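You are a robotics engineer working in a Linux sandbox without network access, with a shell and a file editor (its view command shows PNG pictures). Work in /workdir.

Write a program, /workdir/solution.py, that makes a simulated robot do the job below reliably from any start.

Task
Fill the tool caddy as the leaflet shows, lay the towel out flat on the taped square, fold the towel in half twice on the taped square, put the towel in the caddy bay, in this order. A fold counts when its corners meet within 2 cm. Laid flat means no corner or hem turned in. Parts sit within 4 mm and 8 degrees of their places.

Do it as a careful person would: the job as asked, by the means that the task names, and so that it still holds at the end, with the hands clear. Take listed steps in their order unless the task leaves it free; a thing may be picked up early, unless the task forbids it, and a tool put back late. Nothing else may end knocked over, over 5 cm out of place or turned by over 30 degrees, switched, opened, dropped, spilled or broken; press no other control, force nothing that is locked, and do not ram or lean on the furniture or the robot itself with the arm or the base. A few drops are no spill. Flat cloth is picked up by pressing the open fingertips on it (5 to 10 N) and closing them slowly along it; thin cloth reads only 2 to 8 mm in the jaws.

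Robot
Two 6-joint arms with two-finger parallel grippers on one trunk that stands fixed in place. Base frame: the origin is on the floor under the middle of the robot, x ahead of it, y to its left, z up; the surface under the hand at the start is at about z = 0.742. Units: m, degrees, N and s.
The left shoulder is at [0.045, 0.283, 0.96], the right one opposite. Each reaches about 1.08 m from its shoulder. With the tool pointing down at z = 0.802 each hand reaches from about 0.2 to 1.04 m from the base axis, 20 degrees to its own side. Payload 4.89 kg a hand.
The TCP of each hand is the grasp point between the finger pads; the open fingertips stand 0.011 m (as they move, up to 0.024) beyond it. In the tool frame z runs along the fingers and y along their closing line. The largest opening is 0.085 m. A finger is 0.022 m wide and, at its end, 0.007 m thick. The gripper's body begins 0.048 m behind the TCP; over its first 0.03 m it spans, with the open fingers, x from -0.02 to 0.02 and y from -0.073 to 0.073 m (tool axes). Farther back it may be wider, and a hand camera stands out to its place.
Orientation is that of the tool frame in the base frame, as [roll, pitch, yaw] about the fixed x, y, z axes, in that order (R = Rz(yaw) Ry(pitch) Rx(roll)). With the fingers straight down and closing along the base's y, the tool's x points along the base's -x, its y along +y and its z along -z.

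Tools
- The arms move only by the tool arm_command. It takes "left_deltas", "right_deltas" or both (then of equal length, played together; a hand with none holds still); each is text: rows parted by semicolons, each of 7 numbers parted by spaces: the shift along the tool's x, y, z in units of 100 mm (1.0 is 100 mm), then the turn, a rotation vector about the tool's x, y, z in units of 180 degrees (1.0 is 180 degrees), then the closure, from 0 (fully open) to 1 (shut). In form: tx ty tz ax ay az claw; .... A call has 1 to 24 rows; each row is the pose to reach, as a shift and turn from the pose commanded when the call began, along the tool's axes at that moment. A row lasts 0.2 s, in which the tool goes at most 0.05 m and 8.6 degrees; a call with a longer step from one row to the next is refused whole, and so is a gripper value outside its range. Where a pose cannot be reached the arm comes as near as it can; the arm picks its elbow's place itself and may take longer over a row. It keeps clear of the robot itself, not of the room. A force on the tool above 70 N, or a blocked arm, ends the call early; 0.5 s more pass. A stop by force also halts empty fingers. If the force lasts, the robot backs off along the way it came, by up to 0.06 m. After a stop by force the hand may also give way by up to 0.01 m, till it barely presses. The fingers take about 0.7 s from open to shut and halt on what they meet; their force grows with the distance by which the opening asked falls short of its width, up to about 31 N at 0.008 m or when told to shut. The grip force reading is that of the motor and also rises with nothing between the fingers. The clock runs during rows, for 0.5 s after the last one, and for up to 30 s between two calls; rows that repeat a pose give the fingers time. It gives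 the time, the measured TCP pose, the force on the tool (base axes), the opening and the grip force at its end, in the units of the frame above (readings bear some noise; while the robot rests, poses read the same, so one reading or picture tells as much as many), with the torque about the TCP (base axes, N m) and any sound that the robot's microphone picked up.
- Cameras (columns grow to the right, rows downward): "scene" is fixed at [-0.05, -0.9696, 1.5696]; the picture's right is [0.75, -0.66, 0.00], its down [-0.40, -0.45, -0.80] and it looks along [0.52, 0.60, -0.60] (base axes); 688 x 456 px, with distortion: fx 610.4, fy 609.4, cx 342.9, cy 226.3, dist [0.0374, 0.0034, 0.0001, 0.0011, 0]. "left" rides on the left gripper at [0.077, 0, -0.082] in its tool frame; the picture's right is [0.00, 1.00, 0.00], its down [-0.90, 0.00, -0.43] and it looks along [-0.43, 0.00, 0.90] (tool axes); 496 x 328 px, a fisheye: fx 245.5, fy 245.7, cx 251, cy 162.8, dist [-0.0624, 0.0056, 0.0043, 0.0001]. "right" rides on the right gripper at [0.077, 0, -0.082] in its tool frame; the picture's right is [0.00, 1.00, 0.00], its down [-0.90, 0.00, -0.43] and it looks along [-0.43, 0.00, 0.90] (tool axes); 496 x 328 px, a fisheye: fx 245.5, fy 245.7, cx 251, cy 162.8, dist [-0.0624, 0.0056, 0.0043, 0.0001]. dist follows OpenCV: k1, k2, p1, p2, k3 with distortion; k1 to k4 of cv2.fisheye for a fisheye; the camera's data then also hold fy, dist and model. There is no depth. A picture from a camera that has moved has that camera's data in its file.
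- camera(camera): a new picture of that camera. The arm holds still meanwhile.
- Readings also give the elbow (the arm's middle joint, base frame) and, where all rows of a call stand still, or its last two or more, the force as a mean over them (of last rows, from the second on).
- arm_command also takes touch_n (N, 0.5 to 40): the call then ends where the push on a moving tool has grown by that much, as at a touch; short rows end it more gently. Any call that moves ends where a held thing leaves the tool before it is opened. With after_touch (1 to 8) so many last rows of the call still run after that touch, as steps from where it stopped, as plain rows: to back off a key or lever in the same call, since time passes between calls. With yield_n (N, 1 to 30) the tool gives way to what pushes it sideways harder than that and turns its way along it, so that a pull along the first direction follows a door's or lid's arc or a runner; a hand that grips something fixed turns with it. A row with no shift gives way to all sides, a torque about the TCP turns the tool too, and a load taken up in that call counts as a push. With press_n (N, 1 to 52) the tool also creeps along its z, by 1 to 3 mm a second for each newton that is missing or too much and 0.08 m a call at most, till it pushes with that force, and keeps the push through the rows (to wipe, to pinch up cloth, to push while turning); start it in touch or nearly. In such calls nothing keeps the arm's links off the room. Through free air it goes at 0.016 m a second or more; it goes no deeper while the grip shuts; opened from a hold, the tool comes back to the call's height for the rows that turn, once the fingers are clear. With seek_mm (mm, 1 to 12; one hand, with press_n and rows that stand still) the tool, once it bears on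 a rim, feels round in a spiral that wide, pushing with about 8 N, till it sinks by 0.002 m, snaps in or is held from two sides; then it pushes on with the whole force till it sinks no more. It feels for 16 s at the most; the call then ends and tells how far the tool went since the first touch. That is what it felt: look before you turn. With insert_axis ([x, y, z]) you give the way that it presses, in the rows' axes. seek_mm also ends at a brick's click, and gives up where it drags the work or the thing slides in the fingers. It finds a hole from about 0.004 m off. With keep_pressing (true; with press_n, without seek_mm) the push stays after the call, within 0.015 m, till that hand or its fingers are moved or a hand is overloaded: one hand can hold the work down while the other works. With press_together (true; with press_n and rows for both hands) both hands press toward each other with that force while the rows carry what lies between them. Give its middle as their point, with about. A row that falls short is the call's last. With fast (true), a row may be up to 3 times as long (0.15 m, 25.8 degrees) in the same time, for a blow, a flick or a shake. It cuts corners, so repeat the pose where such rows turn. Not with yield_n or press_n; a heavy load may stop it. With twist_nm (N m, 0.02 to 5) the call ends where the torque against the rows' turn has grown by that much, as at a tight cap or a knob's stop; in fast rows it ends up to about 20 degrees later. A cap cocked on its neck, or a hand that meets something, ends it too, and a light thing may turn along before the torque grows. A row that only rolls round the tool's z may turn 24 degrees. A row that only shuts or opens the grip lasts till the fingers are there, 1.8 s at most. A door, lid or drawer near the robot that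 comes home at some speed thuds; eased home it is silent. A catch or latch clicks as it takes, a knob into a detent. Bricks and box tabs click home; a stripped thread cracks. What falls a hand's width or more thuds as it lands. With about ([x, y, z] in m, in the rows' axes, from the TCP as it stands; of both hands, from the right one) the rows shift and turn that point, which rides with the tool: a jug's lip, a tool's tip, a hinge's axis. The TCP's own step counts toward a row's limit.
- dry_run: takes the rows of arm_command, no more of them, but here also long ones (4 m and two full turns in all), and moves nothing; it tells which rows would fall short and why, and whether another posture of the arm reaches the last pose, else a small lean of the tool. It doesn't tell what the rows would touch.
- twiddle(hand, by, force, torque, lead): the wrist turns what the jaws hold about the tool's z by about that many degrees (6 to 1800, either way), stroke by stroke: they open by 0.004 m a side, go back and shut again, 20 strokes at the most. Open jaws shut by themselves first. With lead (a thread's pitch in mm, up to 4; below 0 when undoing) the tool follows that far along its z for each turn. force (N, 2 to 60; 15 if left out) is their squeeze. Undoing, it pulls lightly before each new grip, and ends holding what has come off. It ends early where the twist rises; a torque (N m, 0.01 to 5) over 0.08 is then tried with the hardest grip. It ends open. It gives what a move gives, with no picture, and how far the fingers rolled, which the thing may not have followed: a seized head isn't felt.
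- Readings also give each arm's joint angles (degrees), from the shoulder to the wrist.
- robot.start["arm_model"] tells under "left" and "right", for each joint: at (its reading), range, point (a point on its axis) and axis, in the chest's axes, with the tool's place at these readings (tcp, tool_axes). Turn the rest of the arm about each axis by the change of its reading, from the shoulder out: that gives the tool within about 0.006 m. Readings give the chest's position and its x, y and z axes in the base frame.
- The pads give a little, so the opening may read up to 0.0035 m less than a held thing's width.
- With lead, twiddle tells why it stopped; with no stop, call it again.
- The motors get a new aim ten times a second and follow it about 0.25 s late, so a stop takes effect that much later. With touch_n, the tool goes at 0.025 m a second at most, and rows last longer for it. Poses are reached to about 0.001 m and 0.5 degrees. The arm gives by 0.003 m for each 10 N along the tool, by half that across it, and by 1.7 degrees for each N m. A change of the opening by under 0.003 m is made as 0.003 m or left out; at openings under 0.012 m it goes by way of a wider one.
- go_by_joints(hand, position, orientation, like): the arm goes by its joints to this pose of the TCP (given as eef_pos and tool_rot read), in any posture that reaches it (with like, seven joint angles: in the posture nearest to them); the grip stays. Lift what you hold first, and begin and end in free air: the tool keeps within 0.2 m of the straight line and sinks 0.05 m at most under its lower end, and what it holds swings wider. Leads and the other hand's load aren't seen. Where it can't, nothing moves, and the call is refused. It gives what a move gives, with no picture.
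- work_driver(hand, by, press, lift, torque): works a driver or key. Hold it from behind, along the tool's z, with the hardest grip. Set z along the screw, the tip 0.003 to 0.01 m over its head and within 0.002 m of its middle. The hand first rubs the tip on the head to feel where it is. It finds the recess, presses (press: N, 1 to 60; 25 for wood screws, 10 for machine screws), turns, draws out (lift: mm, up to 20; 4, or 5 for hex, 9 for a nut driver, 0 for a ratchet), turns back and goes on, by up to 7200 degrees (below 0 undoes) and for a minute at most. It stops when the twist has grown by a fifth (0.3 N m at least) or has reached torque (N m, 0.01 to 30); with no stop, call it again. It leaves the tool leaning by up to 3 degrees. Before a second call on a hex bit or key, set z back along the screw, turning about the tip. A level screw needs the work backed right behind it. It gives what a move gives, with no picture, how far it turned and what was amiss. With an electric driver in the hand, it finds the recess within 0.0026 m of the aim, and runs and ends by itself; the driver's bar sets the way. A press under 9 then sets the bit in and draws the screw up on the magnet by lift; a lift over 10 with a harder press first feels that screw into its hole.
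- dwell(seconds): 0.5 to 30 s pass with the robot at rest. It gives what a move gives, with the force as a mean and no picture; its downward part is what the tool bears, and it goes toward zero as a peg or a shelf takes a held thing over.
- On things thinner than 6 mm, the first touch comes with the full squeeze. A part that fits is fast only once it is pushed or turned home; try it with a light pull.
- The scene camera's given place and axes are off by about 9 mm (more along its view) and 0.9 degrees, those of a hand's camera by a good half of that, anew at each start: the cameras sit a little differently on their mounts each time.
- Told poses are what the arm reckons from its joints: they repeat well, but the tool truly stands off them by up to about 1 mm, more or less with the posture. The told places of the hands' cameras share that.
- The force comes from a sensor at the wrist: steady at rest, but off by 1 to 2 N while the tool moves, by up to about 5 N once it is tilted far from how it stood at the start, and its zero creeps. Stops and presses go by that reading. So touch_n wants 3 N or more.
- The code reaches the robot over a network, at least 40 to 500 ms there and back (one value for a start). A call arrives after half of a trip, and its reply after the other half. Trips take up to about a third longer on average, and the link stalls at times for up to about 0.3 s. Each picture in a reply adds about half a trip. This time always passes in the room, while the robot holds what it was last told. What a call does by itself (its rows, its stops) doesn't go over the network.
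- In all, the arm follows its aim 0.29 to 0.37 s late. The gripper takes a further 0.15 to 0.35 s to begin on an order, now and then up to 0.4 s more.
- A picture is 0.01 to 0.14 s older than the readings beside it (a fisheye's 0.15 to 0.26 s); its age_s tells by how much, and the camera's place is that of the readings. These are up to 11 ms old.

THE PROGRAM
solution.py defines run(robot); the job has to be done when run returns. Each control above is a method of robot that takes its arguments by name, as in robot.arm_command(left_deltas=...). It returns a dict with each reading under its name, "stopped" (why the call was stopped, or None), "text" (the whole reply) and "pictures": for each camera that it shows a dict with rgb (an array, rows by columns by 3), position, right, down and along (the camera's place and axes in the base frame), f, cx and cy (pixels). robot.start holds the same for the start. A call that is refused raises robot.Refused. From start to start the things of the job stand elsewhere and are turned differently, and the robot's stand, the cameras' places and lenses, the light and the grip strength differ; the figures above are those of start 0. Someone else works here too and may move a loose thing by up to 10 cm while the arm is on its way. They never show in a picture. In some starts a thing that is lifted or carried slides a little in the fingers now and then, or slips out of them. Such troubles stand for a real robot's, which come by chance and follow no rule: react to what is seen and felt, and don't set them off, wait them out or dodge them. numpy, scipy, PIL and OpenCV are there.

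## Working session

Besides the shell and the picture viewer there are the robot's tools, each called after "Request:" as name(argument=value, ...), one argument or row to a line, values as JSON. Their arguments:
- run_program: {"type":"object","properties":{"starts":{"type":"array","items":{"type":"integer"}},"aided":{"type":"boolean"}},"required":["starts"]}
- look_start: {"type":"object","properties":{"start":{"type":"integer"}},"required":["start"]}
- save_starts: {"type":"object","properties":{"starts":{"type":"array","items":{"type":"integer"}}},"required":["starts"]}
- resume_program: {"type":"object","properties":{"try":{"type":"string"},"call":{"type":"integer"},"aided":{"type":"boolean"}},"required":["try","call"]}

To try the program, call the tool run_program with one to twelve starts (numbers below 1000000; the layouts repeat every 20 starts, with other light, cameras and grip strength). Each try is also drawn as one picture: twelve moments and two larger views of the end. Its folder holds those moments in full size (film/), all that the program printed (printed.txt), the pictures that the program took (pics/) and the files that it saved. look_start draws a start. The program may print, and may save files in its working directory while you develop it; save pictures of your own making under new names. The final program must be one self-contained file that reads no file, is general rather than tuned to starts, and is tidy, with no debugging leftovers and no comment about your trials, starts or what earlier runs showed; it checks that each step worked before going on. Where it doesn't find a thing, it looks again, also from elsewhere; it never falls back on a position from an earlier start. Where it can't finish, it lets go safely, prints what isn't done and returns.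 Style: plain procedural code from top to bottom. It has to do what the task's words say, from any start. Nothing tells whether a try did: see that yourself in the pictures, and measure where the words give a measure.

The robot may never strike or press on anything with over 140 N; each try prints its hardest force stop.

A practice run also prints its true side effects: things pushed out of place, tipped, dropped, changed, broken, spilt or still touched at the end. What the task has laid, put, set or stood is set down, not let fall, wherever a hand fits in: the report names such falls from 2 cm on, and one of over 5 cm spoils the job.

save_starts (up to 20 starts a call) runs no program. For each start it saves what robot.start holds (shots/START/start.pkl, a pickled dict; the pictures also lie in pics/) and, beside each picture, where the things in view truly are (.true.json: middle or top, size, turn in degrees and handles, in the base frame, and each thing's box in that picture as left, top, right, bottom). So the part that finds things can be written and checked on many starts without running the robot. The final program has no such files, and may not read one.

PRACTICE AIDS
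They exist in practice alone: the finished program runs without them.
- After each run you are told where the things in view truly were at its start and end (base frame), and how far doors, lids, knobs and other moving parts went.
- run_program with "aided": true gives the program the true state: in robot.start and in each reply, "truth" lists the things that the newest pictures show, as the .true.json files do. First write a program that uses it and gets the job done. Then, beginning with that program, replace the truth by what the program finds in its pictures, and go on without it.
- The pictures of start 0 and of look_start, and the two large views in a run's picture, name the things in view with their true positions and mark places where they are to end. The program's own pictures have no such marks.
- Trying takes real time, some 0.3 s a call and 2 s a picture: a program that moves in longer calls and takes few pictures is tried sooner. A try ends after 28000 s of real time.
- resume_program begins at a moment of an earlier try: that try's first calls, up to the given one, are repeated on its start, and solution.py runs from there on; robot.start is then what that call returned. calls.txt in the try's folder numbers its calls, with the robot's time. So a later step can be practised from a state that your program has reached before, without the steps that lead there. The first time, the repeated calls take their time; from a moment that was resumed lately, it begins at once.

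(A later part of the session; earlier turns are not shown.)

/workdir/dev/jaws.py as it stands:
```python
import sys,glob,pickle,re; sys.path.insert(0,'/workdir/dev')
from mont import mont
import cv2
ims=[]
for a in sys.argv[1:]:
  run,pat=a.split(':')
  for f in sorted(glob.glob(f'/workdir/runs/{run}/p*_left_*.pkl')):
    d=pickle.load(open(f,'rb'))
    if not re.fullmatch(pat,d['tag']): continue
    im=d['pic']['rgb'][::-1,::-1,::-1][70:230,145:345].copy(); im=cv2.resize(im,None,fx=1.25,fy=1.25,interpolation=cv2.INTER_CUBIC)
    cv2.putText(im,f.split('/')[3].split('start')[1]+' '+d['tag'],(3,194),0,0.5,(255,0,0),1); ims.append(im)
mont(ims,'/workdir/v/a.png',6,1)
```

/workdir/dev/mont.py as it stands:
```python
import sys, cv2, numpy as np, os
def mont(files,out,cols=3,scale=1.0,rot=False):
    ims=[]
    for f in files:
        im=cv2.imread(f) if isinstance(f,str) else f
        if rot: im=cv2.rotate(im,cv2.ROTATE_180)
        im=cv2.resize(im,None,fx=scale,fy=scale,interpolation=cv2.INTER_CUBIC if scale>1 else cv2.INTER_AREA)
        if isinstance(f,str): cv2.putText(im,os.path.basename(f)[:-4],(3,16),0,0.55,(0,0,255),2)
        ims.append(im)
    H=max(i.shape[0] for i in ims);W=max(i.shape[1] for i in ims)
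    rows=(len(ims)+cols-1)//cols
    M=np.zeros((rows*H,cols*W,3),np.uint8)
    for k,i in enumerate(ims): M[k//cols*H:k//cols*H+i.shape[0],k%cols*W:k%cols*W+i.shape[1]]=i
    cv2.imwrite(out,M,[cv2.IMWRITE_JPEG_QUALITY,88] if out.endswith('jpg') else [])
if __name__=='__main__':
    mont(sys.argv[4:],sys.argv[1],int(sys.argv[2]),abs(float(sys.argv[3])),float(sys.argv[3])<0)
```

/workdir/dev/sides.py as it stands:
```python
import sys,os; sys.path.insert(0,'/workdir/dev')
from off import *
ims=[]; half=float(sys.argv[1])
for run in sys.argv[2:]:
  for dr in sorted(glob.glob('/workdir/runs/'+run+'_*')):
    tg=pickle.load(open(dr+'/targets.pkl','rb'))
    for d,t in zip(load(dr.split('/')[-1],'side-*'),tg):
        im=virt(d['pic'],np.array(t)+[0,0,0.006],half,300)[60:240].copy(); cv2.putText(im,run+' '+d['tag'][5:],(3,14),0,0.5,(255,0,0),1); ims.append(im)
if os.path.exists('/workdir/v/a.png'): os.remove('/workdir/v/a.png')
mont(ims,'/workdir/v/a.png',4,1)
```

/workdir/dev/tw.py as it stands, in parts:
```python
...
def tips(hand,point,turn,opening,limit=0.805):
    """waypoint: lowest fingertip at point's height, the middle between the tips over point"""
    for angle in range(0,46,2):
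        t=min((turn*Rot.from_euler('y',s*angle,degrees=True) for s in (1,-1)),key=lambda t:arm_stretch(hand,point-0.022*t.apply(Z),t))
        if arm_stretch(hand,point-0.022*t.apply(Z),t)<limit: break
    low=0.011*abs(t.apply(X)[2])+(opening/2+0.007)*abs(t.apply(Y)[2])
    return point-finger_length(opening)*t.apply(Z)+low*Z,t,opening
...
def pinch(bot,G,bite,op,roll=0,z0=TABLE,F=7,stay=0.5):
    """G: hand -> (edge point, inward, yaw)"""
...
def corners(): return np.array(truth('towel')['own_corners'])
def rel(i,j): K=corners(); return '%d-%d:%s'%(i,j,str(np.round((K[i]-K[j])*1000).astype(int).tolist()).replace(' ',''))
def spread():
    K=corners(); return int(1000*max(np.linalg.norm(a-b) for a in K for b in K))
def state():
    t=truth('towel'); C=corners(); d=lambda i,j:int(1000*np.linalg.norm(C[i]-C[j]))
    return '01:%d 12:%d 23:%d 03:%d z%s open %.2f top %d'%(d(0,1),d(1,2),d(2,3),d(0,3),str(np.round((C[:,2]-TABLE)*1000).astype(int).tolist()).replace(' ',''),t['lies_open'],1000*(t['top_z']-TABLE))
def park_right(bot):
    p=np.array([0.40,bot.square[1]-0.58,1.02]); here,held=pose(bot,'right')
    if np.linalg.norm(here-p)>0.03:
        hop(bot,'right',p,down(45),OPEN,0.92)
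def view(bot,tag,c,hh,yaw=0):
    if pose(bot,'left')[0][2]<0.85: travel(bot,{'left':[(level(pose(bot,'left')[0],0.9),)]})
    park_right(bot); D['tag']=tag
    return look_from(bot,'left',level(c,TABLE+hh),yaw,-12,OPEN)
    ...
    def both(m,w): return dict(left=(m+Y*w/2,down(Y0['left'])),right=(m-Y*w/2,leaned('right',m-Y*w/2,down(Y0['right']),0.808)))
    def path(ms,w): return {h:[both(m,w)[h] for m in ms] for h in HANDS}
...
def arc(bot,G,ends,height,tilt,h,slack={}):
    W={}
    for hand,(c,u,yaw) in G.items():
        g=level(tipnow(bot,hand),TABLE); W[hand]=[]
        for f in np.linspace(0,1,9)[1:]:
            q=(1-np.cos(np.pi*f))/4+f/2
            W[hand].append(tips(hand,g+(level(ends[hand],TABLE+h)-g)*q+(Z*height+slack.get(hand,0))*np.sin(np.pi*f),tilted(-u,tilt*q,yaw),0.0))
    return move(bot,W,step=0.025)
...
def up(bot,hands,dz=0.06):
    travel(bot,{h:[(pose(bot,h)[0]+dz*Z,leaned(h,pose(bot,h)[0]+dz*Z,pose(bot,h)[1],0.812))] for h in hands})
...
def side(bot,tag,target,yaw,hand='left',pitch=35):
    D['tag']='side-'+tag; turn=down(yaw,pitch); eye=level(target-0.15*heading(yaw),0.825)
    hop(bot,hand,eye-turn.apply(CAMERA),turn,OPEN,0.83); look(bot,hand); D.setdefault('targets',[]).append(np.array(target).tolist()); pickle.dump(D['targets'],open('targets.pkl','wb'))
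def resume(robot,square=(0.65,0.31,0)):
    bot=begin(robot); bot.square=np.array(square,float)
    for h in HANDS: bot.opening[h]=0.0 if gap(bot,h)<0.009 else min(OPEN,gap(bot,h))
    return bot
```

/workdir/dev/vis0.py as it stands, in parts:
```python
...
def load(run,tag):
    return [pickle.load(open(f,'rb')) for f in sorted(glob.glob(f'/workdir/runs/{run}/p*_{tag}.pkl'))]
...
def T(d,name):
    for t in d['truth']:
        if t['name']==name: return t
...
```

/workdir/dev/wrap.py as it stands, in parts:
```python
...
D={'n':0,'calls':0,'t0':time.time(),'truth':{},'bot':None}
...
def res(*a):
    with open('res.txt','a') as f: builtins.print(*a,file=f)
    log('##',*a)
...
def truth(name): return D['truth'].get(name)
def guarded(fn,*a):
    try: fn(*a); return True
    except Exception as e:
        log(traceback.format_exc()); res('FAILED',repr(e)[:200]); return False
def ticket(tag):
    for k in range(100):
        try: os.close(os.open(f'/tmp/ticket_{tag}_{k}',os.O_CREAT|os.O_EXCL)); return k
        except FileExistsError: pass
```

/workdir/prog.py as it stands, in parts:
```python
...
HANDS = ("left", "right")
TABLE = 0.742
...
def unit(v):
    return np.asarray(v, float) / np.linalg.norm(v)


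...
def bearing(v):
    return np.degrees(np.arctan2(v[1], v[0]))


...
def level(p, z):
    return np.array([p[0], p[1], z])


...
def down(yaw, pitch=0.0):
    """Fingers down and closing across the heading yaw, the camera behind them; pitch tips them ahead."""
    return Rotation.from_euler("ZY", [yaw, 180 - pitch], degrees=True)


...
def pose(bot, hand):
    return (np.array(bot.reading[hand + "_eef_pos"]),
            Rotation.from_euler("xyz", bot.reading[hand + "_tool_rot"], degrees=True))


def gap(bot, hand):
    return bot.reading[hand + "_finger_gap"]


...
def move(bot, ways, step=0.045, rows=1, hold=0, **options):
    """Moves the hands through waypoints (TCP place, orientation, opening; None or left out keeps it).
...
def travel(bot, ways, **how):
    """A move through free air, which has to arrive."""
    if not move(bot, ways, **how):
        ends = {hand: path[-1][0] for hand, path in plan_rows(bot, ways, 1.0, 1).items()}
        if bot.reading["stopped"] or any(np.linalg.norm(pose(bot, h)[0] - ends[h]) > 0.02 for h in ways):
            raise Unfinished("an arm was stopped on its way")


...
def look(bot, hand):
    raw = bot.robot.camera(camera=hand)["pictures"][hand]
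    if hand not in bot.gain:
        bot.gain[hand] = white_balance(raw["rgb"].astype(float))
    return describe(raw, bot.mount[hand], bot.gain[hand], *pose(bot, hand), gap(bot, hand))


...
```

Request:
resume_program(
  try="011_start61",
  call=17,
  aided=true,
)

```text
start 61: the program ran to its end; ended at 111 s after 34 calls; force stops 0; side effects: none; picture: runs/018_start61/film.png
truly, at the start (base frame, m): tool caddy middle [0.624, -0.077, 0.756], turned -93.0 degrees; agate mortar middle [0.478, -0.285, 0.761], turned -90.0 degrees; brass sieve middle [0.551, -0.286, 0.76], turned -90.0 degrees; agate pestle middle [0.609, -0.286, 0.783], turned -90.0 degrees; powder brush middle [0.66, -0.286, 0.797], turned -90.0 degrees; micro spatula middle [0.711, -0.286, 0.802], turned -90.0 degrees; towel middle [0.535, 0.241, 0.759], its own corners [[0.491, 0.153, 0.743], [0.51, 0.292, 0.751], [0.501, 0.405, 0.743], [0.678, 0.206, 0.743]], 36% lying open; taped square top [0.65, 0.31, 0.742], turned -90.0 degrees; caddy bay top [0.588, -0.075, 0.746], turned -93.0 degrees; white drying tray middle [0.591, -0.286, 0.754], turned -90.0 degrees; grinding kit leaflet middle [0.919, -0.189, 0.875], turned -88.0 degrees
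truly, at the end (base frame, m): tool caddy middle [0.624, -0.077, 0.756], turned -93.0 degrees; agate mortar middle [0.478, -0.285, 0.761], turned -90.0 degrees; brass sieve middle [0.551, -0.286, 0.76], turned -90.0 degrees; agate pestle middle [0.609, -0.286, 0.783], turned -90.0 degrees; powder brush middle [0.66, -0.286, 0.797], turned -90.0 degrees; micro spatula middle [0.711, -0.286, 0.802], turned -90.0 degrees; towel middle [0.725, 0.304, 0.744], its own corners [[0.809, 0.161, 0.76], [0.806, 0.448, 0.755], [0.805, 0.45, 0.743], [0.812, 0.162, 0.743]], 50% lying open; taped square top [0.65, 0.31, 0.742], turned -90.0 degrees; caddy bay top [0.588, -0.075, 0.746], turned -93.0 degrees; white drying tray middle [0.591, -0.286, 0.754], turned -90.0 degrees
```

```bash
cd /workdir; cat runs/018_*/res.txt; python3 dev/sides.py 0.06 018
```

```text
01:292 12:350 23:289 03:354 z[3,1,1,1] open 0.99 top 8 [[0.461 0.149 0.745]
 [0.46  0.441 0.743]
 [0.81  0.448 0.743]
 [0.815 0.159 0.743]]
ironed 01:292 12:350 23:289 03:354 z[3,1,1,1] open 0.99 top 7
 held [0.0024, 0.0024] [-0.05389771 -0.01047338  0.003     ] [-0.05389771  0.00452662  0.002     ]
 f1 [-0.00489771 -0.00147338  0.012     ] [-0.00289771  0.00352662  0.015     ] 01:287 12:12 23:288 03:17 z[18,13,1,1] open 0.50 top 19
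```

View /workdir/v/a.png

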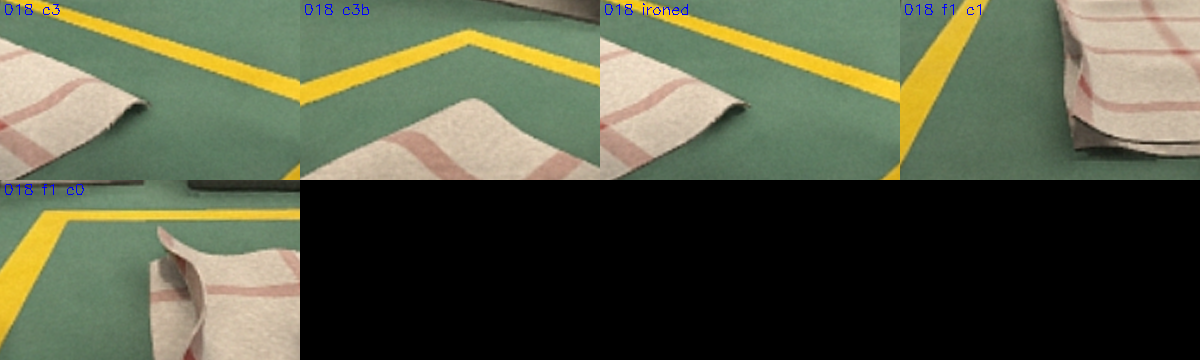

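```bash
cd /workdir && cat > /tmp/t3.py <<'E'
import sys; sys.path.insert(0,'/workdir/dev')
from off import *
for dr in sorted(glob.glob('/workdir/runs/01[18]_*'))[:13]:
    run=dr.split('/')[-1]
    for tag in ('fold1','fold2'):
      for d in load(run,tag):
        t=T(d,'towel'); C=np.array(t['own_corners']); K=np.array(t['corners'])
        f=load(run,'flat')[0]; F=np.array(T(f,'towel')['own_corners']); ex=P.unit(F[2]-F[1]); ey=np.cross(P.Z,ex)
        o=C[1] if '011' in run else C[2]
        print(run[4:],tag,[tuple(int(round(1000*v)) for v in ((k-o)@ex,(k-o)@ey,k[2]-0.742)) for k in K])
E
python3 /tmp/t3.py
```

```text
start1 fold1 [(-2, 4, 11), (-10, -290, 2), (162, -295, 12), (164, 2, 16)]
start1 fold2 [(-12, 135, 3), (-19, -10, 1), (154, -15, 11), (161, 124, 13)]
start101 fold1 [(-41, -282, 13), (137, -303, 1), (163, -7, 5), (-23, 5, 11)]
start101 fold2 [(-38, -135, 10), (150, -153, 10), (163, -9, 2), (-27, 6, 1)]
start121 fold1 [(-69, -280, 1), (90, -320, 1), (163, -30, 16), (-2, 6, 10)]
start121 fold2 [(-20, 1, 1), (137, -37, 1), (179, 101, 10), (13, 142, 2)]
start141 fold1 [(-23, -292, 1), (140, -302, 1), (172, -5, 13), (0, 6, 9)]
start141 fold2 [(-14, -129, 1), (158, -145, 1), (170, -1, 12), (14, 23, 1)]
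start161 fold1 [(3, 6, 11), (0, -291, 2), (174, -290, 7), (174, 6, 11)]
start161 fold2 [(4, -21, 1), (161, -14, 14), (174, 135, 1), (0, 145, 7)]
start181 fold1 [(2, 13, 12), (2, -289, 1), (165, -291, 1), (171, 6, 12)]
start181 fold2 [(-6, 129, 13), (15, -25, 14), (164, -10, 1), (172, 121, 17)]
start201 fold1 [(-2, 1, 16), (-8, -293, 1), (158, -295, 15), (164, 0, 2)]
start201 fold2 [(-11, 28, 1), (-15, -126, 7), (164, -128, 13), (156, 31, 18)]
start21 fold1 [(-27, -289, 1), (134, -304, 1), (163, -9, 2), (-18, -4, 14)]
start21 fold2 [(-17, 1, 9), (154, -15, 1), (169, 127, 12), (-14, 139, 13)]
start41 fold1 [(-4, 1, 13), (-18, -291, 1), (157, -299, 10), (164, -3, 1)]
start41 fold2 [(-3, 152, 9), (-2, -5, 4), (170, -6, 7), (172, 152, 2)]
start61 fold1 [(-29, -288, 1), (135, -306, 15), (163, -9, 2), (0, 2, 3)]
start61 fold2 [(-25, -141, 7), (152, -153, 13), (163, -13, 1), (-13, 1, 1)]
start81 fold1 [(-13, 1, 14), (-23, -290, 1), (139, -303, 15), (164, -7, 2)]
start81 fold2 [(-17, 8, 5), (-23, -137, 13), (155, -138, 20), (163, -7, 2)]
start61 fold1 [(-172, 2, 1), (-173, -293, 2), (1, -288, 1), (0, 0, 1)]
```

```bash
cd /workdir && cat >> dev/tw.py <<'E'
def drape(bot,E,u,L,R,end_h=0.02,drag=0.015,step=0.025,z0=TABLE):
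    """E: hand -> final fingertip xy; cloth of free length L hangs below; laid down moving along u"""
    W={h:[tips(h,level(E[h]-u*(L*(1-f)+drag*(1-f))+u*(0 if f else 0.0),z0+end_h+(L-end_h+0.004)*(1-f)),R[h],0.0) for f in np.linspace(0,1,5)] for h in E}
    return move(bot,W,step=step)
E
cat > solution.py <<'E'
import sys; sys.path.insert(0,'/workdir/dev')
from tw import *
def job(bot):
    mid=np.array([0.63,0.30,TABLE]); view(bot,'flat',mid,0.40); C=corners()
    ex=unit((C[2]-C[1]+C[3]-C[0])*[1,1,0]); ey=np.cross(Z,ex); a0=bearing(ex); inset=0.04; op=0.05
    M={'left':C[1]+ex*0.176-ey*inset,'right':C[0]+ex*0.176+ey*inset}; Y0={'left':a0-90,'right':a0+90}
    g=pinch(bot,{h:(M[h],ex,Y0[h]) for h in HANDS},op/2,op,0,TABLE+0.001,stay=0); R={h:down(Y0[h]) for h in HANDS}
    L=0.176-op/2
    move(bot,{h:[tips(h,level(M[h],TABLE+z),R[h],0.0) for z in (0.05,L+0.02)] for h in HANDS},step=0.025); D['tag']='held1'; look(bot,'left'); res(' hang',g,rel(2,1),rel(3,0),state())
    E={h:M[h]+ex*0.03 for h in HANDS}
    move(bot,{h:[tips(h,level(E[h]-ex*(L+0.015),TABLE+L+0.02),R[h],0.0)] for h in HANDS},step=0.025,hold=3)
    drape(bot,E,ex,L,R); D['tag']='held1'; look(bot,'left'); res(' held',rel(2,1),rel(3,0),state())
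    move(bot,{h:[(None,None,0.012),(pose(bot,h)[0]+ex*0.03,None,0.05)] for h in HANDS},rows=4,hold=1); up(bot,HANDS); park_right(bot)
    view(bot,'fold1',mid-0.04*X,0.3); res(' f1',rel(2,1),rel(3,0),state()); C=corners()
    side(bot,'c1',C[1]+ex*0.03,-90); side(bot,'spine',C[1]+ex*0.15,-90); side(bot,'c0',C[0]+ey*0.02,-90)
def run(robot):
    guarded(job,resume(robot))
E
```

```text
(no output)
```

Request:
resume_program(
  try="011_start61",
  call=17,
  aided=true,
)

```text
start 61: the program ran to its end; ended at 90 s after 27 calls; force stops 0; side effects: none; picture: runs/019_start61/film.png
truly, at the start (base frame, m): tool caddy middle [0.624, -0.077, 0.756], turned -93.0 degrees; agate mortar middle [0.478, -0.285, 0.761], turned -90.0 degrees; brass sieve middle [0.551, -0.286, 0.76], turned -90.0 degrees; agate pestle middle [0.609, -0.286, 0.783], turned -90.0 degrees; powder brush middle [0.66, -0.286, 0.797], turned -90.0 degrees; micro spatula middle [0.711, -0.286, 0.802], turned -90.0 degrees; towel middle [0.535, 0.241, 0.759], its own corners [[0.491, 0.153, 0.743], [0.51, 0.292, 0.751], [0.501, 0.405, 0.743], [0.678, 0.206, 0.743]], 36% lying open; taped square top [0.65, 0.31, 0.742], turned -90.0 degrees; caddy bay top [0.588, -0.075, 0.746], turned -93.0 degrees; white drying tray middle [0.591, -0.286, 0.754], turned -90.0 degrees; grinding kit leaflet middle [0.919, -0.189, 0.875], turned -88.0 degrees
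truly, at the end (base frame, m): tool caddy middle [0.624, -0.077, 0.756], turned -93.0 degrees; agate mortar middle [0.478, -0.285, 0.761], turned -90.0 degrees; brass sieve middle [0.551, -0.286, 0.76], turned -90.0 degrees; agate pestle middle [0.609, -0.286, 0.783], turned -90.0 degrees; powder brush middle [0.66, -0.286, 0.797], turned -90.0 degrees; micro spatula middle [0.711, -0.286, 0.802], turned -90.0 degrees; towel middle [0.597, 0.302, 0.745], its own corners [[0.503, 0.157, 0.743], [0.507, 0.438, 0.745], [0.525, 0.452, 0.746], [0.516, 0.16, 0.746]], 49% lying open; taped square top [0.65, 0.31, 0.742], turned -90.0 degrees; caddy bay top [0.588, -0.075, 0.746], turned -93.0 degrees; white drying tray middle [0.591, -0.286, 0.754], turned -90.0 degrees
```

```bash
cd /workdir; cat runs/019_*/res.txt; python3 dev/sides.py 0.06 019; cp v/a.png v/b.png; python3 dev/show2.py 0.18 4 360 '019_*:fold1'; python3 dev/mont.py v/c.png 1 1 v/b.png v/a.png
```

```text
 hang {'left': 0.0019, 'right': 0.0024} 2-1:[11,9,6] 3-0:[17,6,5] 01:285 12:15 23:288 03:18 z[2,2,8,7] open 0.07 top 180
 held 2-1:[17,14,1] 3-0:[13,3,3] 01:281 12:22 23:292 03:13 z[1,3,4,4] open 0.46 top 35
 f1 2-1:[18,14,1] 3-0:[13,3,3] 01:281 12:22 23:292 03:13 z[1,3,4,4] open 0.49 top 19
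```

View /workdir/v/c.png

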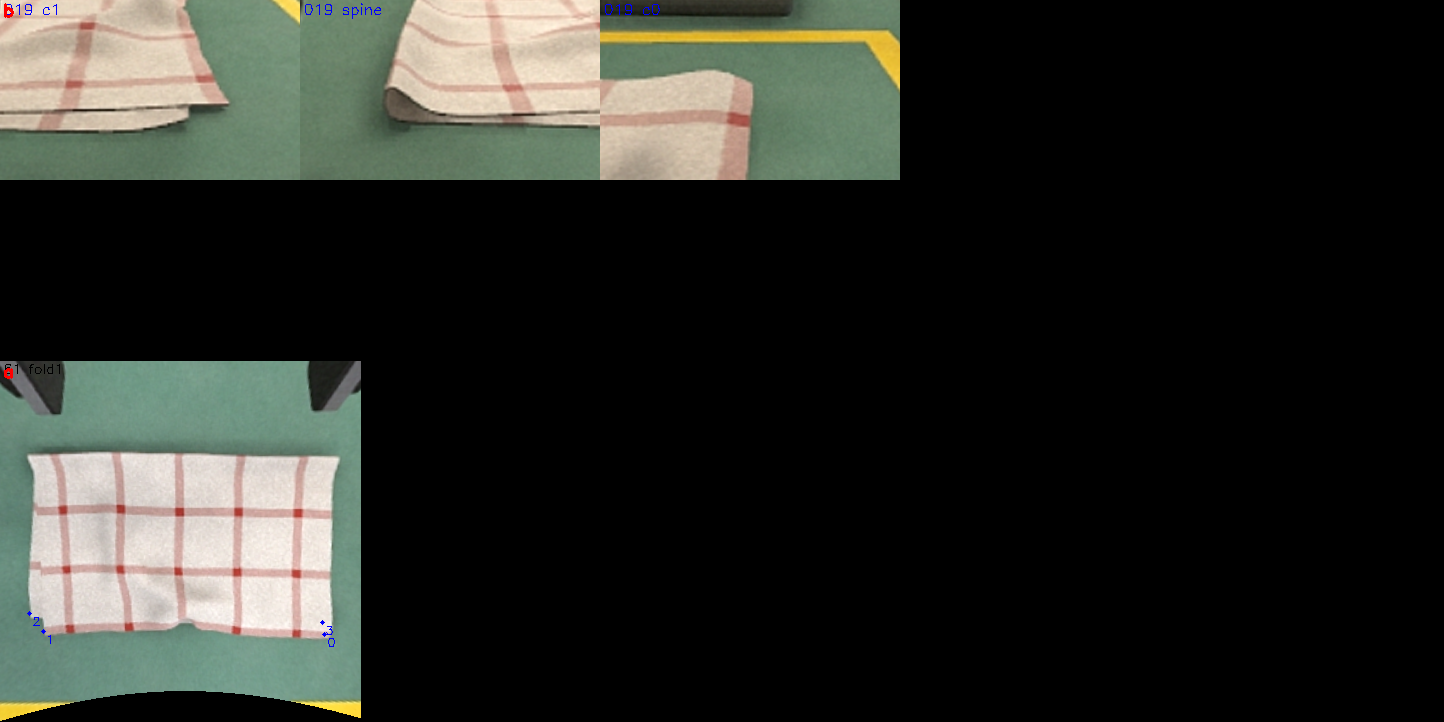

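```bash
cd /workdir
cat >> dev/tw.py <<'E'
def rels(b=0): return ' '.join(rel(i,b) for i in range(4) if i!=b)+' top %d SPREAD %d'%(1000*(truth('towel')['top_z']-TABLE),spread())
def peek(bot,tag='peek'): D['tag']=tag; look(bot,'left')
E
cat > solution.py <<'E'
import sys; sys.path.insert(0,'/workdir/dev')
from tw import *
def job(bot):
    k=ticket('g'); res(k)
    peek(bot); C=corners(); A=(C[0]+C[3])/2; B=(C[1]+C[2])/2; ey=unit((B-A)*[1,1,0]); ex=np.cross(ey,Z); a0=bearing(ex); R=down(a0); mid=(A+B)/2+ex*0.08
    if k==0:
        bite=0.035; G={'left':(A+ex*0.075,ey,a0)}; g=pinch(bot,G,bite,bite+0.02,4)
        arc(bot,G,{'left':B+ex*0.075-ey*bite},0.11,0,0.012); peek(bot,'held2'); res(' held',g,rels(1))
        move(bot,{'left':[(None,None,0.05)]},rows=6,hold=2)
    else:
        op=(0.06,0.085)[k-1]
        g=pinch(bot,{'left':(mid,ey,a0)},op/2,op,0,TABLE+0.002,stay=0); L=0.145-op/2
        move(bot,{'left':[tips('left',level(mid,TABLE+z),R,0.0) for z in (0.05,L+0.03)]},step=0.025); peek(bot,'held2'); res(' hang',g,rels(1))
        E=mid-ey*0.03
        move(bot,{'left':[tips('left',level(E+ey*(L+0.015),TABLE+L+0.03),R,0.0)]},step=0.025,hold=3)
        drape(bot,{'left':E},-ey,L,{'left':R}); peek(bot,'held2'); res(' held',rels(1))
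        move(bot,{'left':[(None,None,0.015),(pose(bot,'left')[0]-ey*0.04,None,0.05)]},rows=4,hold=1)
    up(bot,['left']); view(bot,'fold2',mid+0.06*Y,0.26); res(' f2',rels(1)); C=corners()
    side(bot,'corner',C[1]+ex*0.02,-90); side(bot,'far',C[1]+ex*0.14,-90)
def run(robot):
    guarded(job,resume(robot))
E
tail -2 runs/019_start61/calls.txt | cut -c1-100
```

```text
43 90.0 s arm_command
44 90.1 s camera
```

Request:
resume_program(
  try="019_start61",
  call=44,
  aided=true,
)

```text
start 61: the program ran to its end; ended at 120 s after 16 calls; force stops 0; side effects: none; picture: runs/020_start61/film.png
truly, at the start (base frame, m): tool caddy middle [0.624, -0.077, 0.756], turned -93.0 degrees; agate mortar middle [0.478, -0.285, 0.761], turned -90.0 degrees; brass sieve middle [0.551, -0.286, 0.76], turned -90.0 degrees; agate pestle middle [0.609, -0.286, 0.783], turned -90.0 degrees; powder brush middle [0.66, -0.286, 0.797], turned -90.0 degrees; micro spatula middle [0.711, -0.286, 0.802], turned -90.0 degrees; towel middle [0.535, 0.241, 0.759], its own corners [[0.491, 0.153, 0.743], [0.51, 0.292, 0.751], [0.501, 0.405, 0.743], [0.678, 0.206, 0.743]], 36% lying open; taped square top [0.65, 0.31, 0.742], turned -90.0 degrees; caddy bay top [0.588, -0.075, 0.746], turned -93.0 degrees; white drying tray middle [0.591, -0.286, 0.754], turned -90.0 degrees; grinding kit leaflet middle [0.919, -0.189, 0.875], turned -88.0 degrees
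truly, at the end (base frame, m): tool caddy middle [0.624, -0.077, 0.756], turned -93.0 degrees; agate mortar middle [0.478, -0.285, 0.761], turned -90.0 degrees; brass sieve middle [0.551, -0.286, 0.76], turned -90.0 degrees; agate pestle middle [0.609, -0.286, 0.783], turned -90.0 degrees; powder brush middle [0.66, -0.286, 0.797], turned -90.0 degrees; micro spatula middle [0.711, -0.286, 0.802], turned -90.0 degrees; towel middle [0.597, 0.376, 0.748], its own corners [[0.512, 0.456, 0.749], [0.507, 0.438, 0.744], [0.525, 0.451, 0.745], [0.547, 0.356, 0.763]], 26% lying open; taped square top [0.65, 0.31, 0.742], turned -90.0 degrees; caddy bay top [0.588, -0.075, 0.746], turned -93.0 degrees; white drying tray middle [0.591, -0.286, 0.754], turned -90.0 degrees
```

Request:
resume_program(
  try="019_start61",
  call=44,
  aided=true,
)

```text
start 61: the program ran to its end; ended at 129 s after 22 calls; force stops 0; side effects: none; picture: runs/021_start61/film.png
truly, at the start (base frame, m): tool caddy middle [0.624, -0.077, 0.756], turned -93.0 degrees; agate mortar middle [0.478, -0.285, 0.761], turned -90.0 degrees; brass sieve middle [0.551, -0.286, 0.76], turned -90.0 degrees; agate pestle middle [0.609, -0.286, 0.783], turned -90.0 degrees; powder brush middle [0.66, -0.286, 0.797], turned -90.0 degrees; micro spatula middle [0.711, -0.286, 0.802], turned -90.0 degrees; towel middle [0.535, 0.241, 0.759], its own corners [[0.491, 0.153, 0.743], [0.51, 0.292, 0.751], [0.501, 0.405, 0.743], [0.678, 0.206, 0.743]], 36% lying open; taped square top [0.65, 0.31, 0.742], turned -90.0 degrees; caddy bay top [0.588, -0.075, 0.746], turned -93.0 degrees; white drying tray middle [0.591, -0.286, 0.754], turned -90.0 degrees; grinding kit leaflet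 middle [0.919, -0.189, 0.875], turned -88.0 degrees
truly, at the end (base frame, m): tool caddy middle [0.624, -0.077, 0.756], turned -93.0 degrees; agate mortar middle [0.478, -0.285, 0.761], turned -90.0 degrees; brass sieve middle [0.551, -0.286, 0.76], turned -90.0 degrees; agate pestle middle [0.609, -0.286, 0.783], turned -90.0 degrees; powder brush middle [0.66, -0.286, 0.797], turned -90.0 degrees; micro spatula middle [0.711, -0.286, 0.802], turned -90.0 degrees; towel middle [0.598, 0.313, 0.749], its own corners [[0.509, 0.369, 0.743], [0.512, 0.386, 0.758], [0.531, 0.378, 0.743], [0.531, 0.383, 0.745]], 26% lying open; taped square top [0.65, 0.31, 0.742], turned -90.0 degrees; caddy bay top [0.588, -0.075, 0.746], turned -93.0 degrees; white drying tray middle [0.591, -0.286, 0.754], turned -90.0 degrees
```

Request:
resume_program(
  try="019_start61",
  call=44,
  aided=true,
)

```text
start 61: the program ran to its end; ended at 121 s after 19 calls; force stops 0; side effects: none; picture: runs/022_start61/film.png
truly, at the start (base frame, m): tool caddy middle [0.624, -0.077, 0.756], turned -93.0 degrees; agate mortar middle [0.478, -0.285, 0.761], turned -90.0 degrees; brass sieve middle [0.551, -0.286, 0.76], turned -90.0 degrees; agate pestle middle [0.609, -0.286, 0.783], turned -90.0 degrees; powder brush middle [0.66, -0.286, 0.797], turned -90.0 degrees; micro spatula middle [0.711, -0.286, 0.802], turned -90.0 degrees; towel middle [0.535, 0.241, 0.759], its own corners [[0.491, 0.153, 0.743], [0.51, 0.292, 0.751], [0.501, 0.405, 0.743], [0.678, 0.206, 0.743]], 36% lying open; taped square top [0.65, 0.31, 0.742], turned -90.0 degrees; caddy bay top [0.588, -0.075, 0.746], turned -93.0 degrees; white drying tray middle [0.591,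 -0.286, 0.754], turned -90.0 degrees; grinding kit leaflet middle [0.919, -0.189, 0.875], turned -88.0 degrees
truly, at the end (base frame, m): tool caddy middle [0.624, -0.077, 0.756], turned -93.0 degrees; agate mortar middle [0.478, -0.285, 0.761], turned -90.0 degrees; brass sieve middle [0.551, -0.286, 0.76], turned -90.0 degrees; agate pestle middle [0.609, -0.286, 0.783], turned -90.0 degrees; powder brush middle [0.66, -0.286, 0.797], turned -90.0 degrees; micro spatula middle [0.711, -0.286, 0.802], turned -90.0 degrees; towel middle [0.595, 0.299, 0.751], its own corners [[0.498, 0.333, 0.746], [0.508, 0.374, 0.746], [0.516, 0.376, 0.743], [0.528, 0.341, 0.743]], 25% lying open; taped square top [0.65, 0.31, 0.742], turned -90.0 degrees; caddy bay top [0.588, -0.075, 0.746], turned -93.0 degrees; white drying tray middle [0.591, -0.286, 0.754], turned -90.0 degrees
```

```bash
cd /workdir; cat runs/02[012]_*/res.txt; cat > dev/both.sh <<'E'
# both.sh half tag runs...
half=$1; tag=$2; shift; shift
python3 dev/sides.py 0.06 "$@"; cp v/a.png v/b.png; a=""; for r in "$@"; do a="$a ${r}_*:$tag"; done
set -f; python3 dev/show2.py $half 4 300 $a; set +f
python3 -c "
import cv2,numpy as np
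a=cv2.imread('v/a.png');b=cv2.imread('v/b.png');cv2.imwrite('v/a.png',np.vstack([a[:,:1200],b[:,:1200]]))"
E
bash dev/both.sh 0.13 fold2 020 021 022
```

```text
0
 held {'left': 0.0032} 0-1:[9,-50,24] 2-1:[18,13,2] 3-1:[56,-62,28] top 56 SPREAD 88
 f2 0-1:[5,18,5] 2-1:[18,13,1] 3-1:[40,-82,19] top 29 SPREAD 106
1
 hang {'left': 0.0076} 0-1:[1,-29,-3] 2-1:[8,2,-15] 3-1:[14,-32,1] top 169 SPREAD 38
 held 0-1:[-2,-16,-15] 2-1:[19,-8,-16] 3-1:[20,-2,-14] top 51 SPREAD 26
 f2 0-1:[-3,-17,-15] 2-1:[19,-8,-15] 3-1:[19,-3,-13] top 53 SPREAD 26
2
 hang {'left': 0.0065} 0-1:[-1,-81,7] 2-1:[4,-11,-7] 3-1:[6,-52,1] top 156 SPREAD 81
 held 0-1:[-10,-41,-1] 2-1:[8,2,-3] 3-1:[20,-33,-3] top 62 SPREAD 46
 f2 0-1:[-10,-41,0] 2-1:[8,2,-3] 3-1:[20,-33,-3] top 40 SPREAD 46
```

View /workdir/v/a.png

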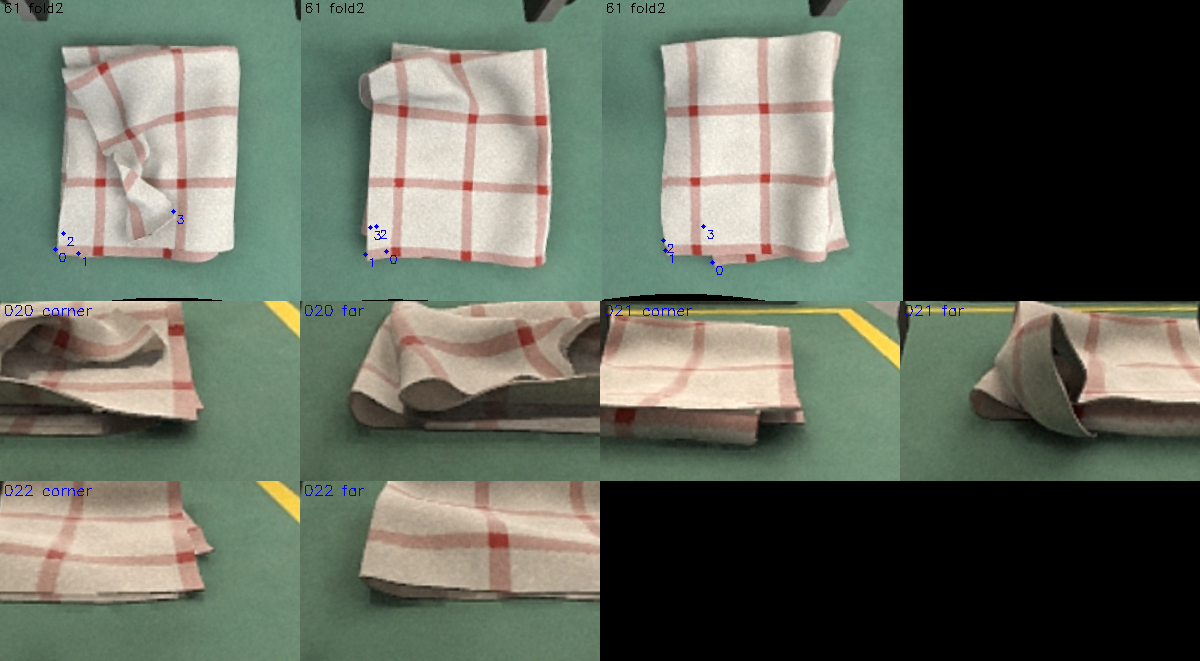

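```bash
cd /workdir && for s in 46 47 44; do grep -A14 "## drag" runs/017_start$s/log.txt | grep -E " (pinch|lay) " | head -7 | cut -c1-235; echo; done; python3 dev/show2.py 0.19 6 250 '017_*:dragged:0'
```

```text
 28   46.3  135 pinch              l [0.5785,0.4513,0.8116] F[1.0,0.3,-0.2] gap 0.0576 g0 | r [0.7493,0.2862,0.816] F[0.7,0.1,-1.8] gap 0.0568 g0  
 29   47.8  141 pinch              l [0.5796,0.4519,0.763] F[0.0,-0.5,0.0] gap 0.0576 g0 | r [0.7526,0.2833,0.7658] F[0.8,0.2,-0.2] gap 0.0572 g0  
 30   49.2  148 pinch              l [0.58,0.4517,0.7618] F[-1.6,-0.5,7.2] gap 0.0583 g1 | r [0.7524,0.2857,0.7652] F[0.3,-0.3,6.5] gap 0.0576 g2 {'press_n': 7} 
 31   52.1  169 pinch              l [0.5833,0.424,0.7673] F[-0.2,2.4,6.2] gap 0.0025 g24 | r [0.7256,0.2859,0.7696] F[2.7,1.1,7.6] gap 0.0000 g19 {'press_n': 7} 
 32   55.7  196 lay                l [0.5005,0.3631,1.1184] F[0.7,-0.1,-1.0] gap 0.0025 g24 | r [0.4994,0.1576,1.1182] F[-0.2,-0.1,-0.3] gap 0.0000 g18  
 33   58.6  213 lay                l [0.4992,0.4141,1.1217] F[0.4,-0.2,-1.0] gap 0.0025 g24 | r [0.499,0.1046,1.1221] F[-0.4,0.2,-0.6] gap 0.0000 g19 {'touch_n': 3.5} 
 34   63.2  253 lay                l [0.779,0.4076,0.7871] F[0.3,-0.7,-0.6] gap 0.0025 g24 | r [0.778,0.1128,0.7867] F[-0.4,0.2,-0.2] gap 0.0000 g18  

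 31   50.1  156 pinch              l [0.6072,0.2665,0.8122] F[0.4,-0.2,0.2] gap 0.0559 g0 | r [0.7002,0.0235,0.8122] F[-0.2,0.1,0.0] gap 0.0559 g0  
 32   51.6  163 pinch              l [0.6086,0.2668,0.7636] F[-0.5,0.3,2.7] gap 0.0564 g1 | r [0.7011,0.0228,0.7662] F[-0.5,-0.9,6.3] gap 0.0564 g1  
 33   53.0  173 pinch              l [0.6086,0.2666,0.7631] F[-1.2,-0.1,6.8] gap 0.0564 g1 | r [0.7013,0.0227,0.7661] F[-0.9,-1.1,6.7] gap 0.0564 g2 {'press_n': 7} 
 34   55.9  195 pinch              l [0.5996,0.2407,0.7677] F[0.7,1.6,7.5] gap 0.0019 g44 | r [0.6768,0.0373,0.7703] F[1.5,-0.7,6.7] gap 0.0000 g36 {'press_n': 7} 
 35   59.0  216 lay                l [0.5004,0.2141,1.1199] F[0.6,-0.2,-0.4] gap 0.0019 g43 | r [0.5,0.0061,1.119] F[-0.1,0.3,-0.9] gap 0.0000 g35  
 36   62.1  231 lay                l [0.5,0.2659,1.1219] F[0.5,-0.5,-0.3] gap 0.0019 g44 | r [0.5001,-0.0441,1.1229] F[0.0,0.5,0.1] gap 0.0000 g36 {'touch_n': 3.5} 
 37   66.7  264 lay                l [0.7788,0.2606,0.7868] F[-0.3,-0.2,-0.1] gap 0.0019 g44 | r [0.7777,-0.0382,0.7849] F[-0.3,0.0,-0.2] gap 0.0000 g36  

 28   52.1  106 pinch              l [0.4641,0.2086,0.8111] F[-0.2,-0.3,0.2] gap 0.0564 g0 | r [0.6135,0.0505,0.8108] F[0.1,-0.3,0.6] gap 0.0564 g0  
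 29   53.8  116 pinch              l [0.4635,0.2094,0.7633] F[-0.7,-0.6,2.0] gap 0.0564 g1 | r [0.6154,0.0499,0.7639] F[0.2,-0.4,1.7] gap 0.0564 g0  
 30   55.2  124 pinch              l [0.4636,0.2094,0.7629] F[-1.7,0.2,8.4] gap 0.0568 g2 | r [0.6154,0.05,0.7635] F[0.2,-0.8,6.5] gap 0.0564 g2 {'press_n': 7} 
 31   58.9  150 pinch              l [0.4662,0.1863,0.768] F[0.4,17.8,8.2] gap 0.0024 g41 | r [0.5874,0.0538,0.7681] F[0.3,0.3,6.5] gap 0.0024 g41 {'press_n': 7} 
 32   61.0  173 lay                l [0.4365,0.2209,0.9673] F[0.5,-0.5,-0.7] gap 0.0000 g33 | r [0.5036,0.0544,0.9671] F[0.5,-0.1,-0.4] gap 0.0024 g41  ['stopped in row 7 (left hand): the held thing left the tool; the commanded pose is
 33   63.7  190 lay                l [0.4279,0.2392,0.998] F[-0.1,-0.8,0.1] gap 0.0000 g33 | r [0.4821,0.0453,0.9964] F[-0.7,1.6,-2.7] gap 0.0024 g41 {'touch_n': 3.5} ["stopped in row 10 (right hand): the force on the tool changed by a
 34   65.8  207 lay                l [0.371,0.2537,1.1053] F[-0.8,0.3,0.4] gap 0.0000 g33 | r [0.3788,0.0661,1.0885] F[-0.2,0.0,0.0] gap 0.0000 g28  ['stops so far: 1, the hardest at 70 N', 'stopped in row 7 (right hand): the force on 
```

View /workdir/v/a.png

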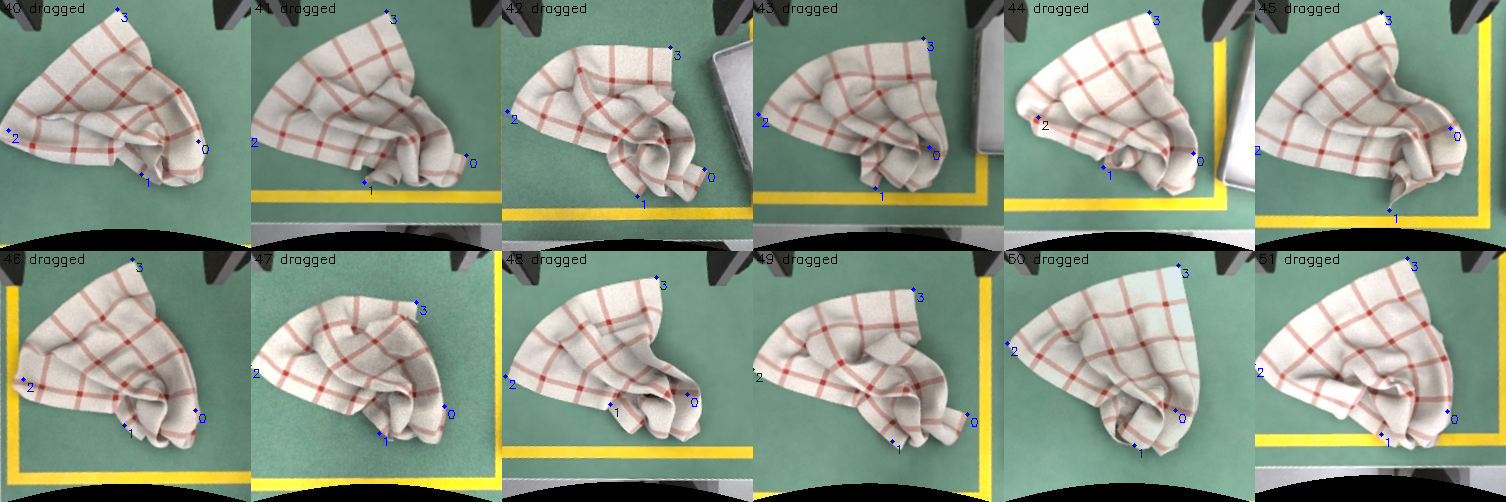

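```bash
cd /workdir && cat > solution.py <<'E'
import sys; sys.path.insert(0,'/workdir/dev')
from tw import *
def job(bot):
    peek(bot)
    for s,op,F,rate in ((0.176,0.05,7,0.007),(0.236,0.05,4,0.003),(0.116,0.05,14,0.007),(0.206,0.035,7,0.003),(0.146,0.07,7,0.007)):
        C=corners(); ex=unit((C[2]-C[1]+C[3]-C[0])*[1,1,0]); ey=np.cross(Z,ex); a0=bearing(ex); inset=0.04
        M={'left':C[1]+ex*s-ey*inset,'right':C[0]+ex*s+ey*inset}; R={'left':down(a0-90),'right':down(a0+90)}
        travel(bot,{h:[(level(pose(bot,h)[0],max(0.81,pose(bot,h)[0][2])),),tips(h,level(M[h],0.80),R[h],op)] for h in HANDS})
        move(bot,{h:[tips(h,level(M[h],TABLE+z),R[h],op) for z in (0.03,0.012,0.004,0.0015)] for h in HANDS})
        move(bot,{h:[()] for h in HANDS},rows=3,press_n=F)
        d=lambda:np.round((corners()-C)@ex*1000).astype(int).tolist()
        move(bot,{h:[(None,None,op/2)] for h in HANDS},rows=int(op/2/rate),hold=1,press_n=F); peek(bot,'half'); a=d()
        move(bot,{h:[(None,None,0.0)] for h in HANDS},rows=int(op/2/rate),hold=3,press_n=F); peek(bot,'shut'); b=d(); top=truth('towel')['top_z']-TABLE; g=[gap(bot,h) for h in HANDS]
        move(bot,{h:[(None,None,op)] for h in HANDS},rows=5,hold=2,press_n=F); up(bot,HANDS,0.04); peek(bot,'open')
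        res(s,op,F,rate,'half',a,'shut',b,'top %.3f'%top,g,'open',d(),state())
def run(robot):
    guarded(job,resume(robot))
E
```

```text
(no output)
```

Request:
resume_program(
  try="011_start61",
  call=17,
  aided=true,
)

```text
start 61: the program ran to its end; ended at 118 s after 30 calls; force stops 0; side effects: none; picture: runs/023_start61/film.png
truly, at the start (base frame, m): tool caddy middle [0.624, -0.077, 0.756], turned -93.0 degrees; agate mortar middle [0.478, -0.285, 0.761], turned -90.0 degrees; brass sieve middle [0.551, -0.286, 0.76], turned -90.0 degrees; agate pestle middle [0.609, -0.286, 0.783], turned -90.0 degrees; powder brush middle [0.66, -0.286, 0.797], turned -90.0 degrees; micro spatula middle [0.711, -0.286, 0.802], turned -90.0 degrees; towel middle [0.535, 0.241, 0.759], its own corners [[0.491, 0.153, 0.743], [0.51, 0.292, 0.751], [0.501, 0.405, 0.743], [0.678, 0.206, 0.743]], 36% lying open; taped square top [0.65, 0.31, 0.742], turned -90.0 degrees; caddy bay top [0.588, -0.075, 0.746], turned -93.0 degrees; white drying tray middle [0.591, -0.286, 0.754], turned -90.0 degrees; grinding kit leaflet middle [0.919, -0.189, 0.875], turned -88.0 degrees
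truly, at the end (base frame, m): tool caddy middle [0.624, -0.077, 0.756], turned -93.0 degrees; agate mortar middle [0.478, -0.285, 0.761], turned -90.0 degrees; brass sieve middle [0.551, -0.286, 0.76], turned -90.0 degrees; agate pestle middle [0.609, -0.286, 0.783], turned -90.0 degrees; powder brush middle [0.66, -0.286, 0.797], turned -90.0 degrees; micro spatula middle [0.711, -0.286, 0.802], turned -90.0 degrees; towel middle [0.647, 0.303, 0.744], its own corners [[0.475, 0.16, 0.744], [0.494, 0.449, 0.743], [0.793, 0.451, 0.743], [0.814, 0.163, 0.743]], 90% lying open; caddy bay top [0.588, -0.075, 0.746], turned -93.0 degrees
```

```bash
cd /workdir; cat runs/023_*/res.txt; rm -f v/a.png; python3 dev/jaws.py '023_*:half|shut|open'
```

```text
0.176 0.05 7 0.007 half [12, 13, -12, -13] shut [17, 18, -15, -19] top 0.022 [0.0019, 0.0019] open [3, 0, -4, -6] 01:289 12:346 23:288 03:345 z[3,1,1,1] open 0.96 top 10
0.236 0.05 4 0.003 half [6, 8, -11, -10] shut [14, 35, -21, -12] top 0.023 [0.006, 0.0019] open [14, 34, -13, 5] 01:293 12:299 23:287 03:336 z[3,1,1,1] open 0.90 top 29
FAILED Unfinished('an arm was stopped on its way')
```

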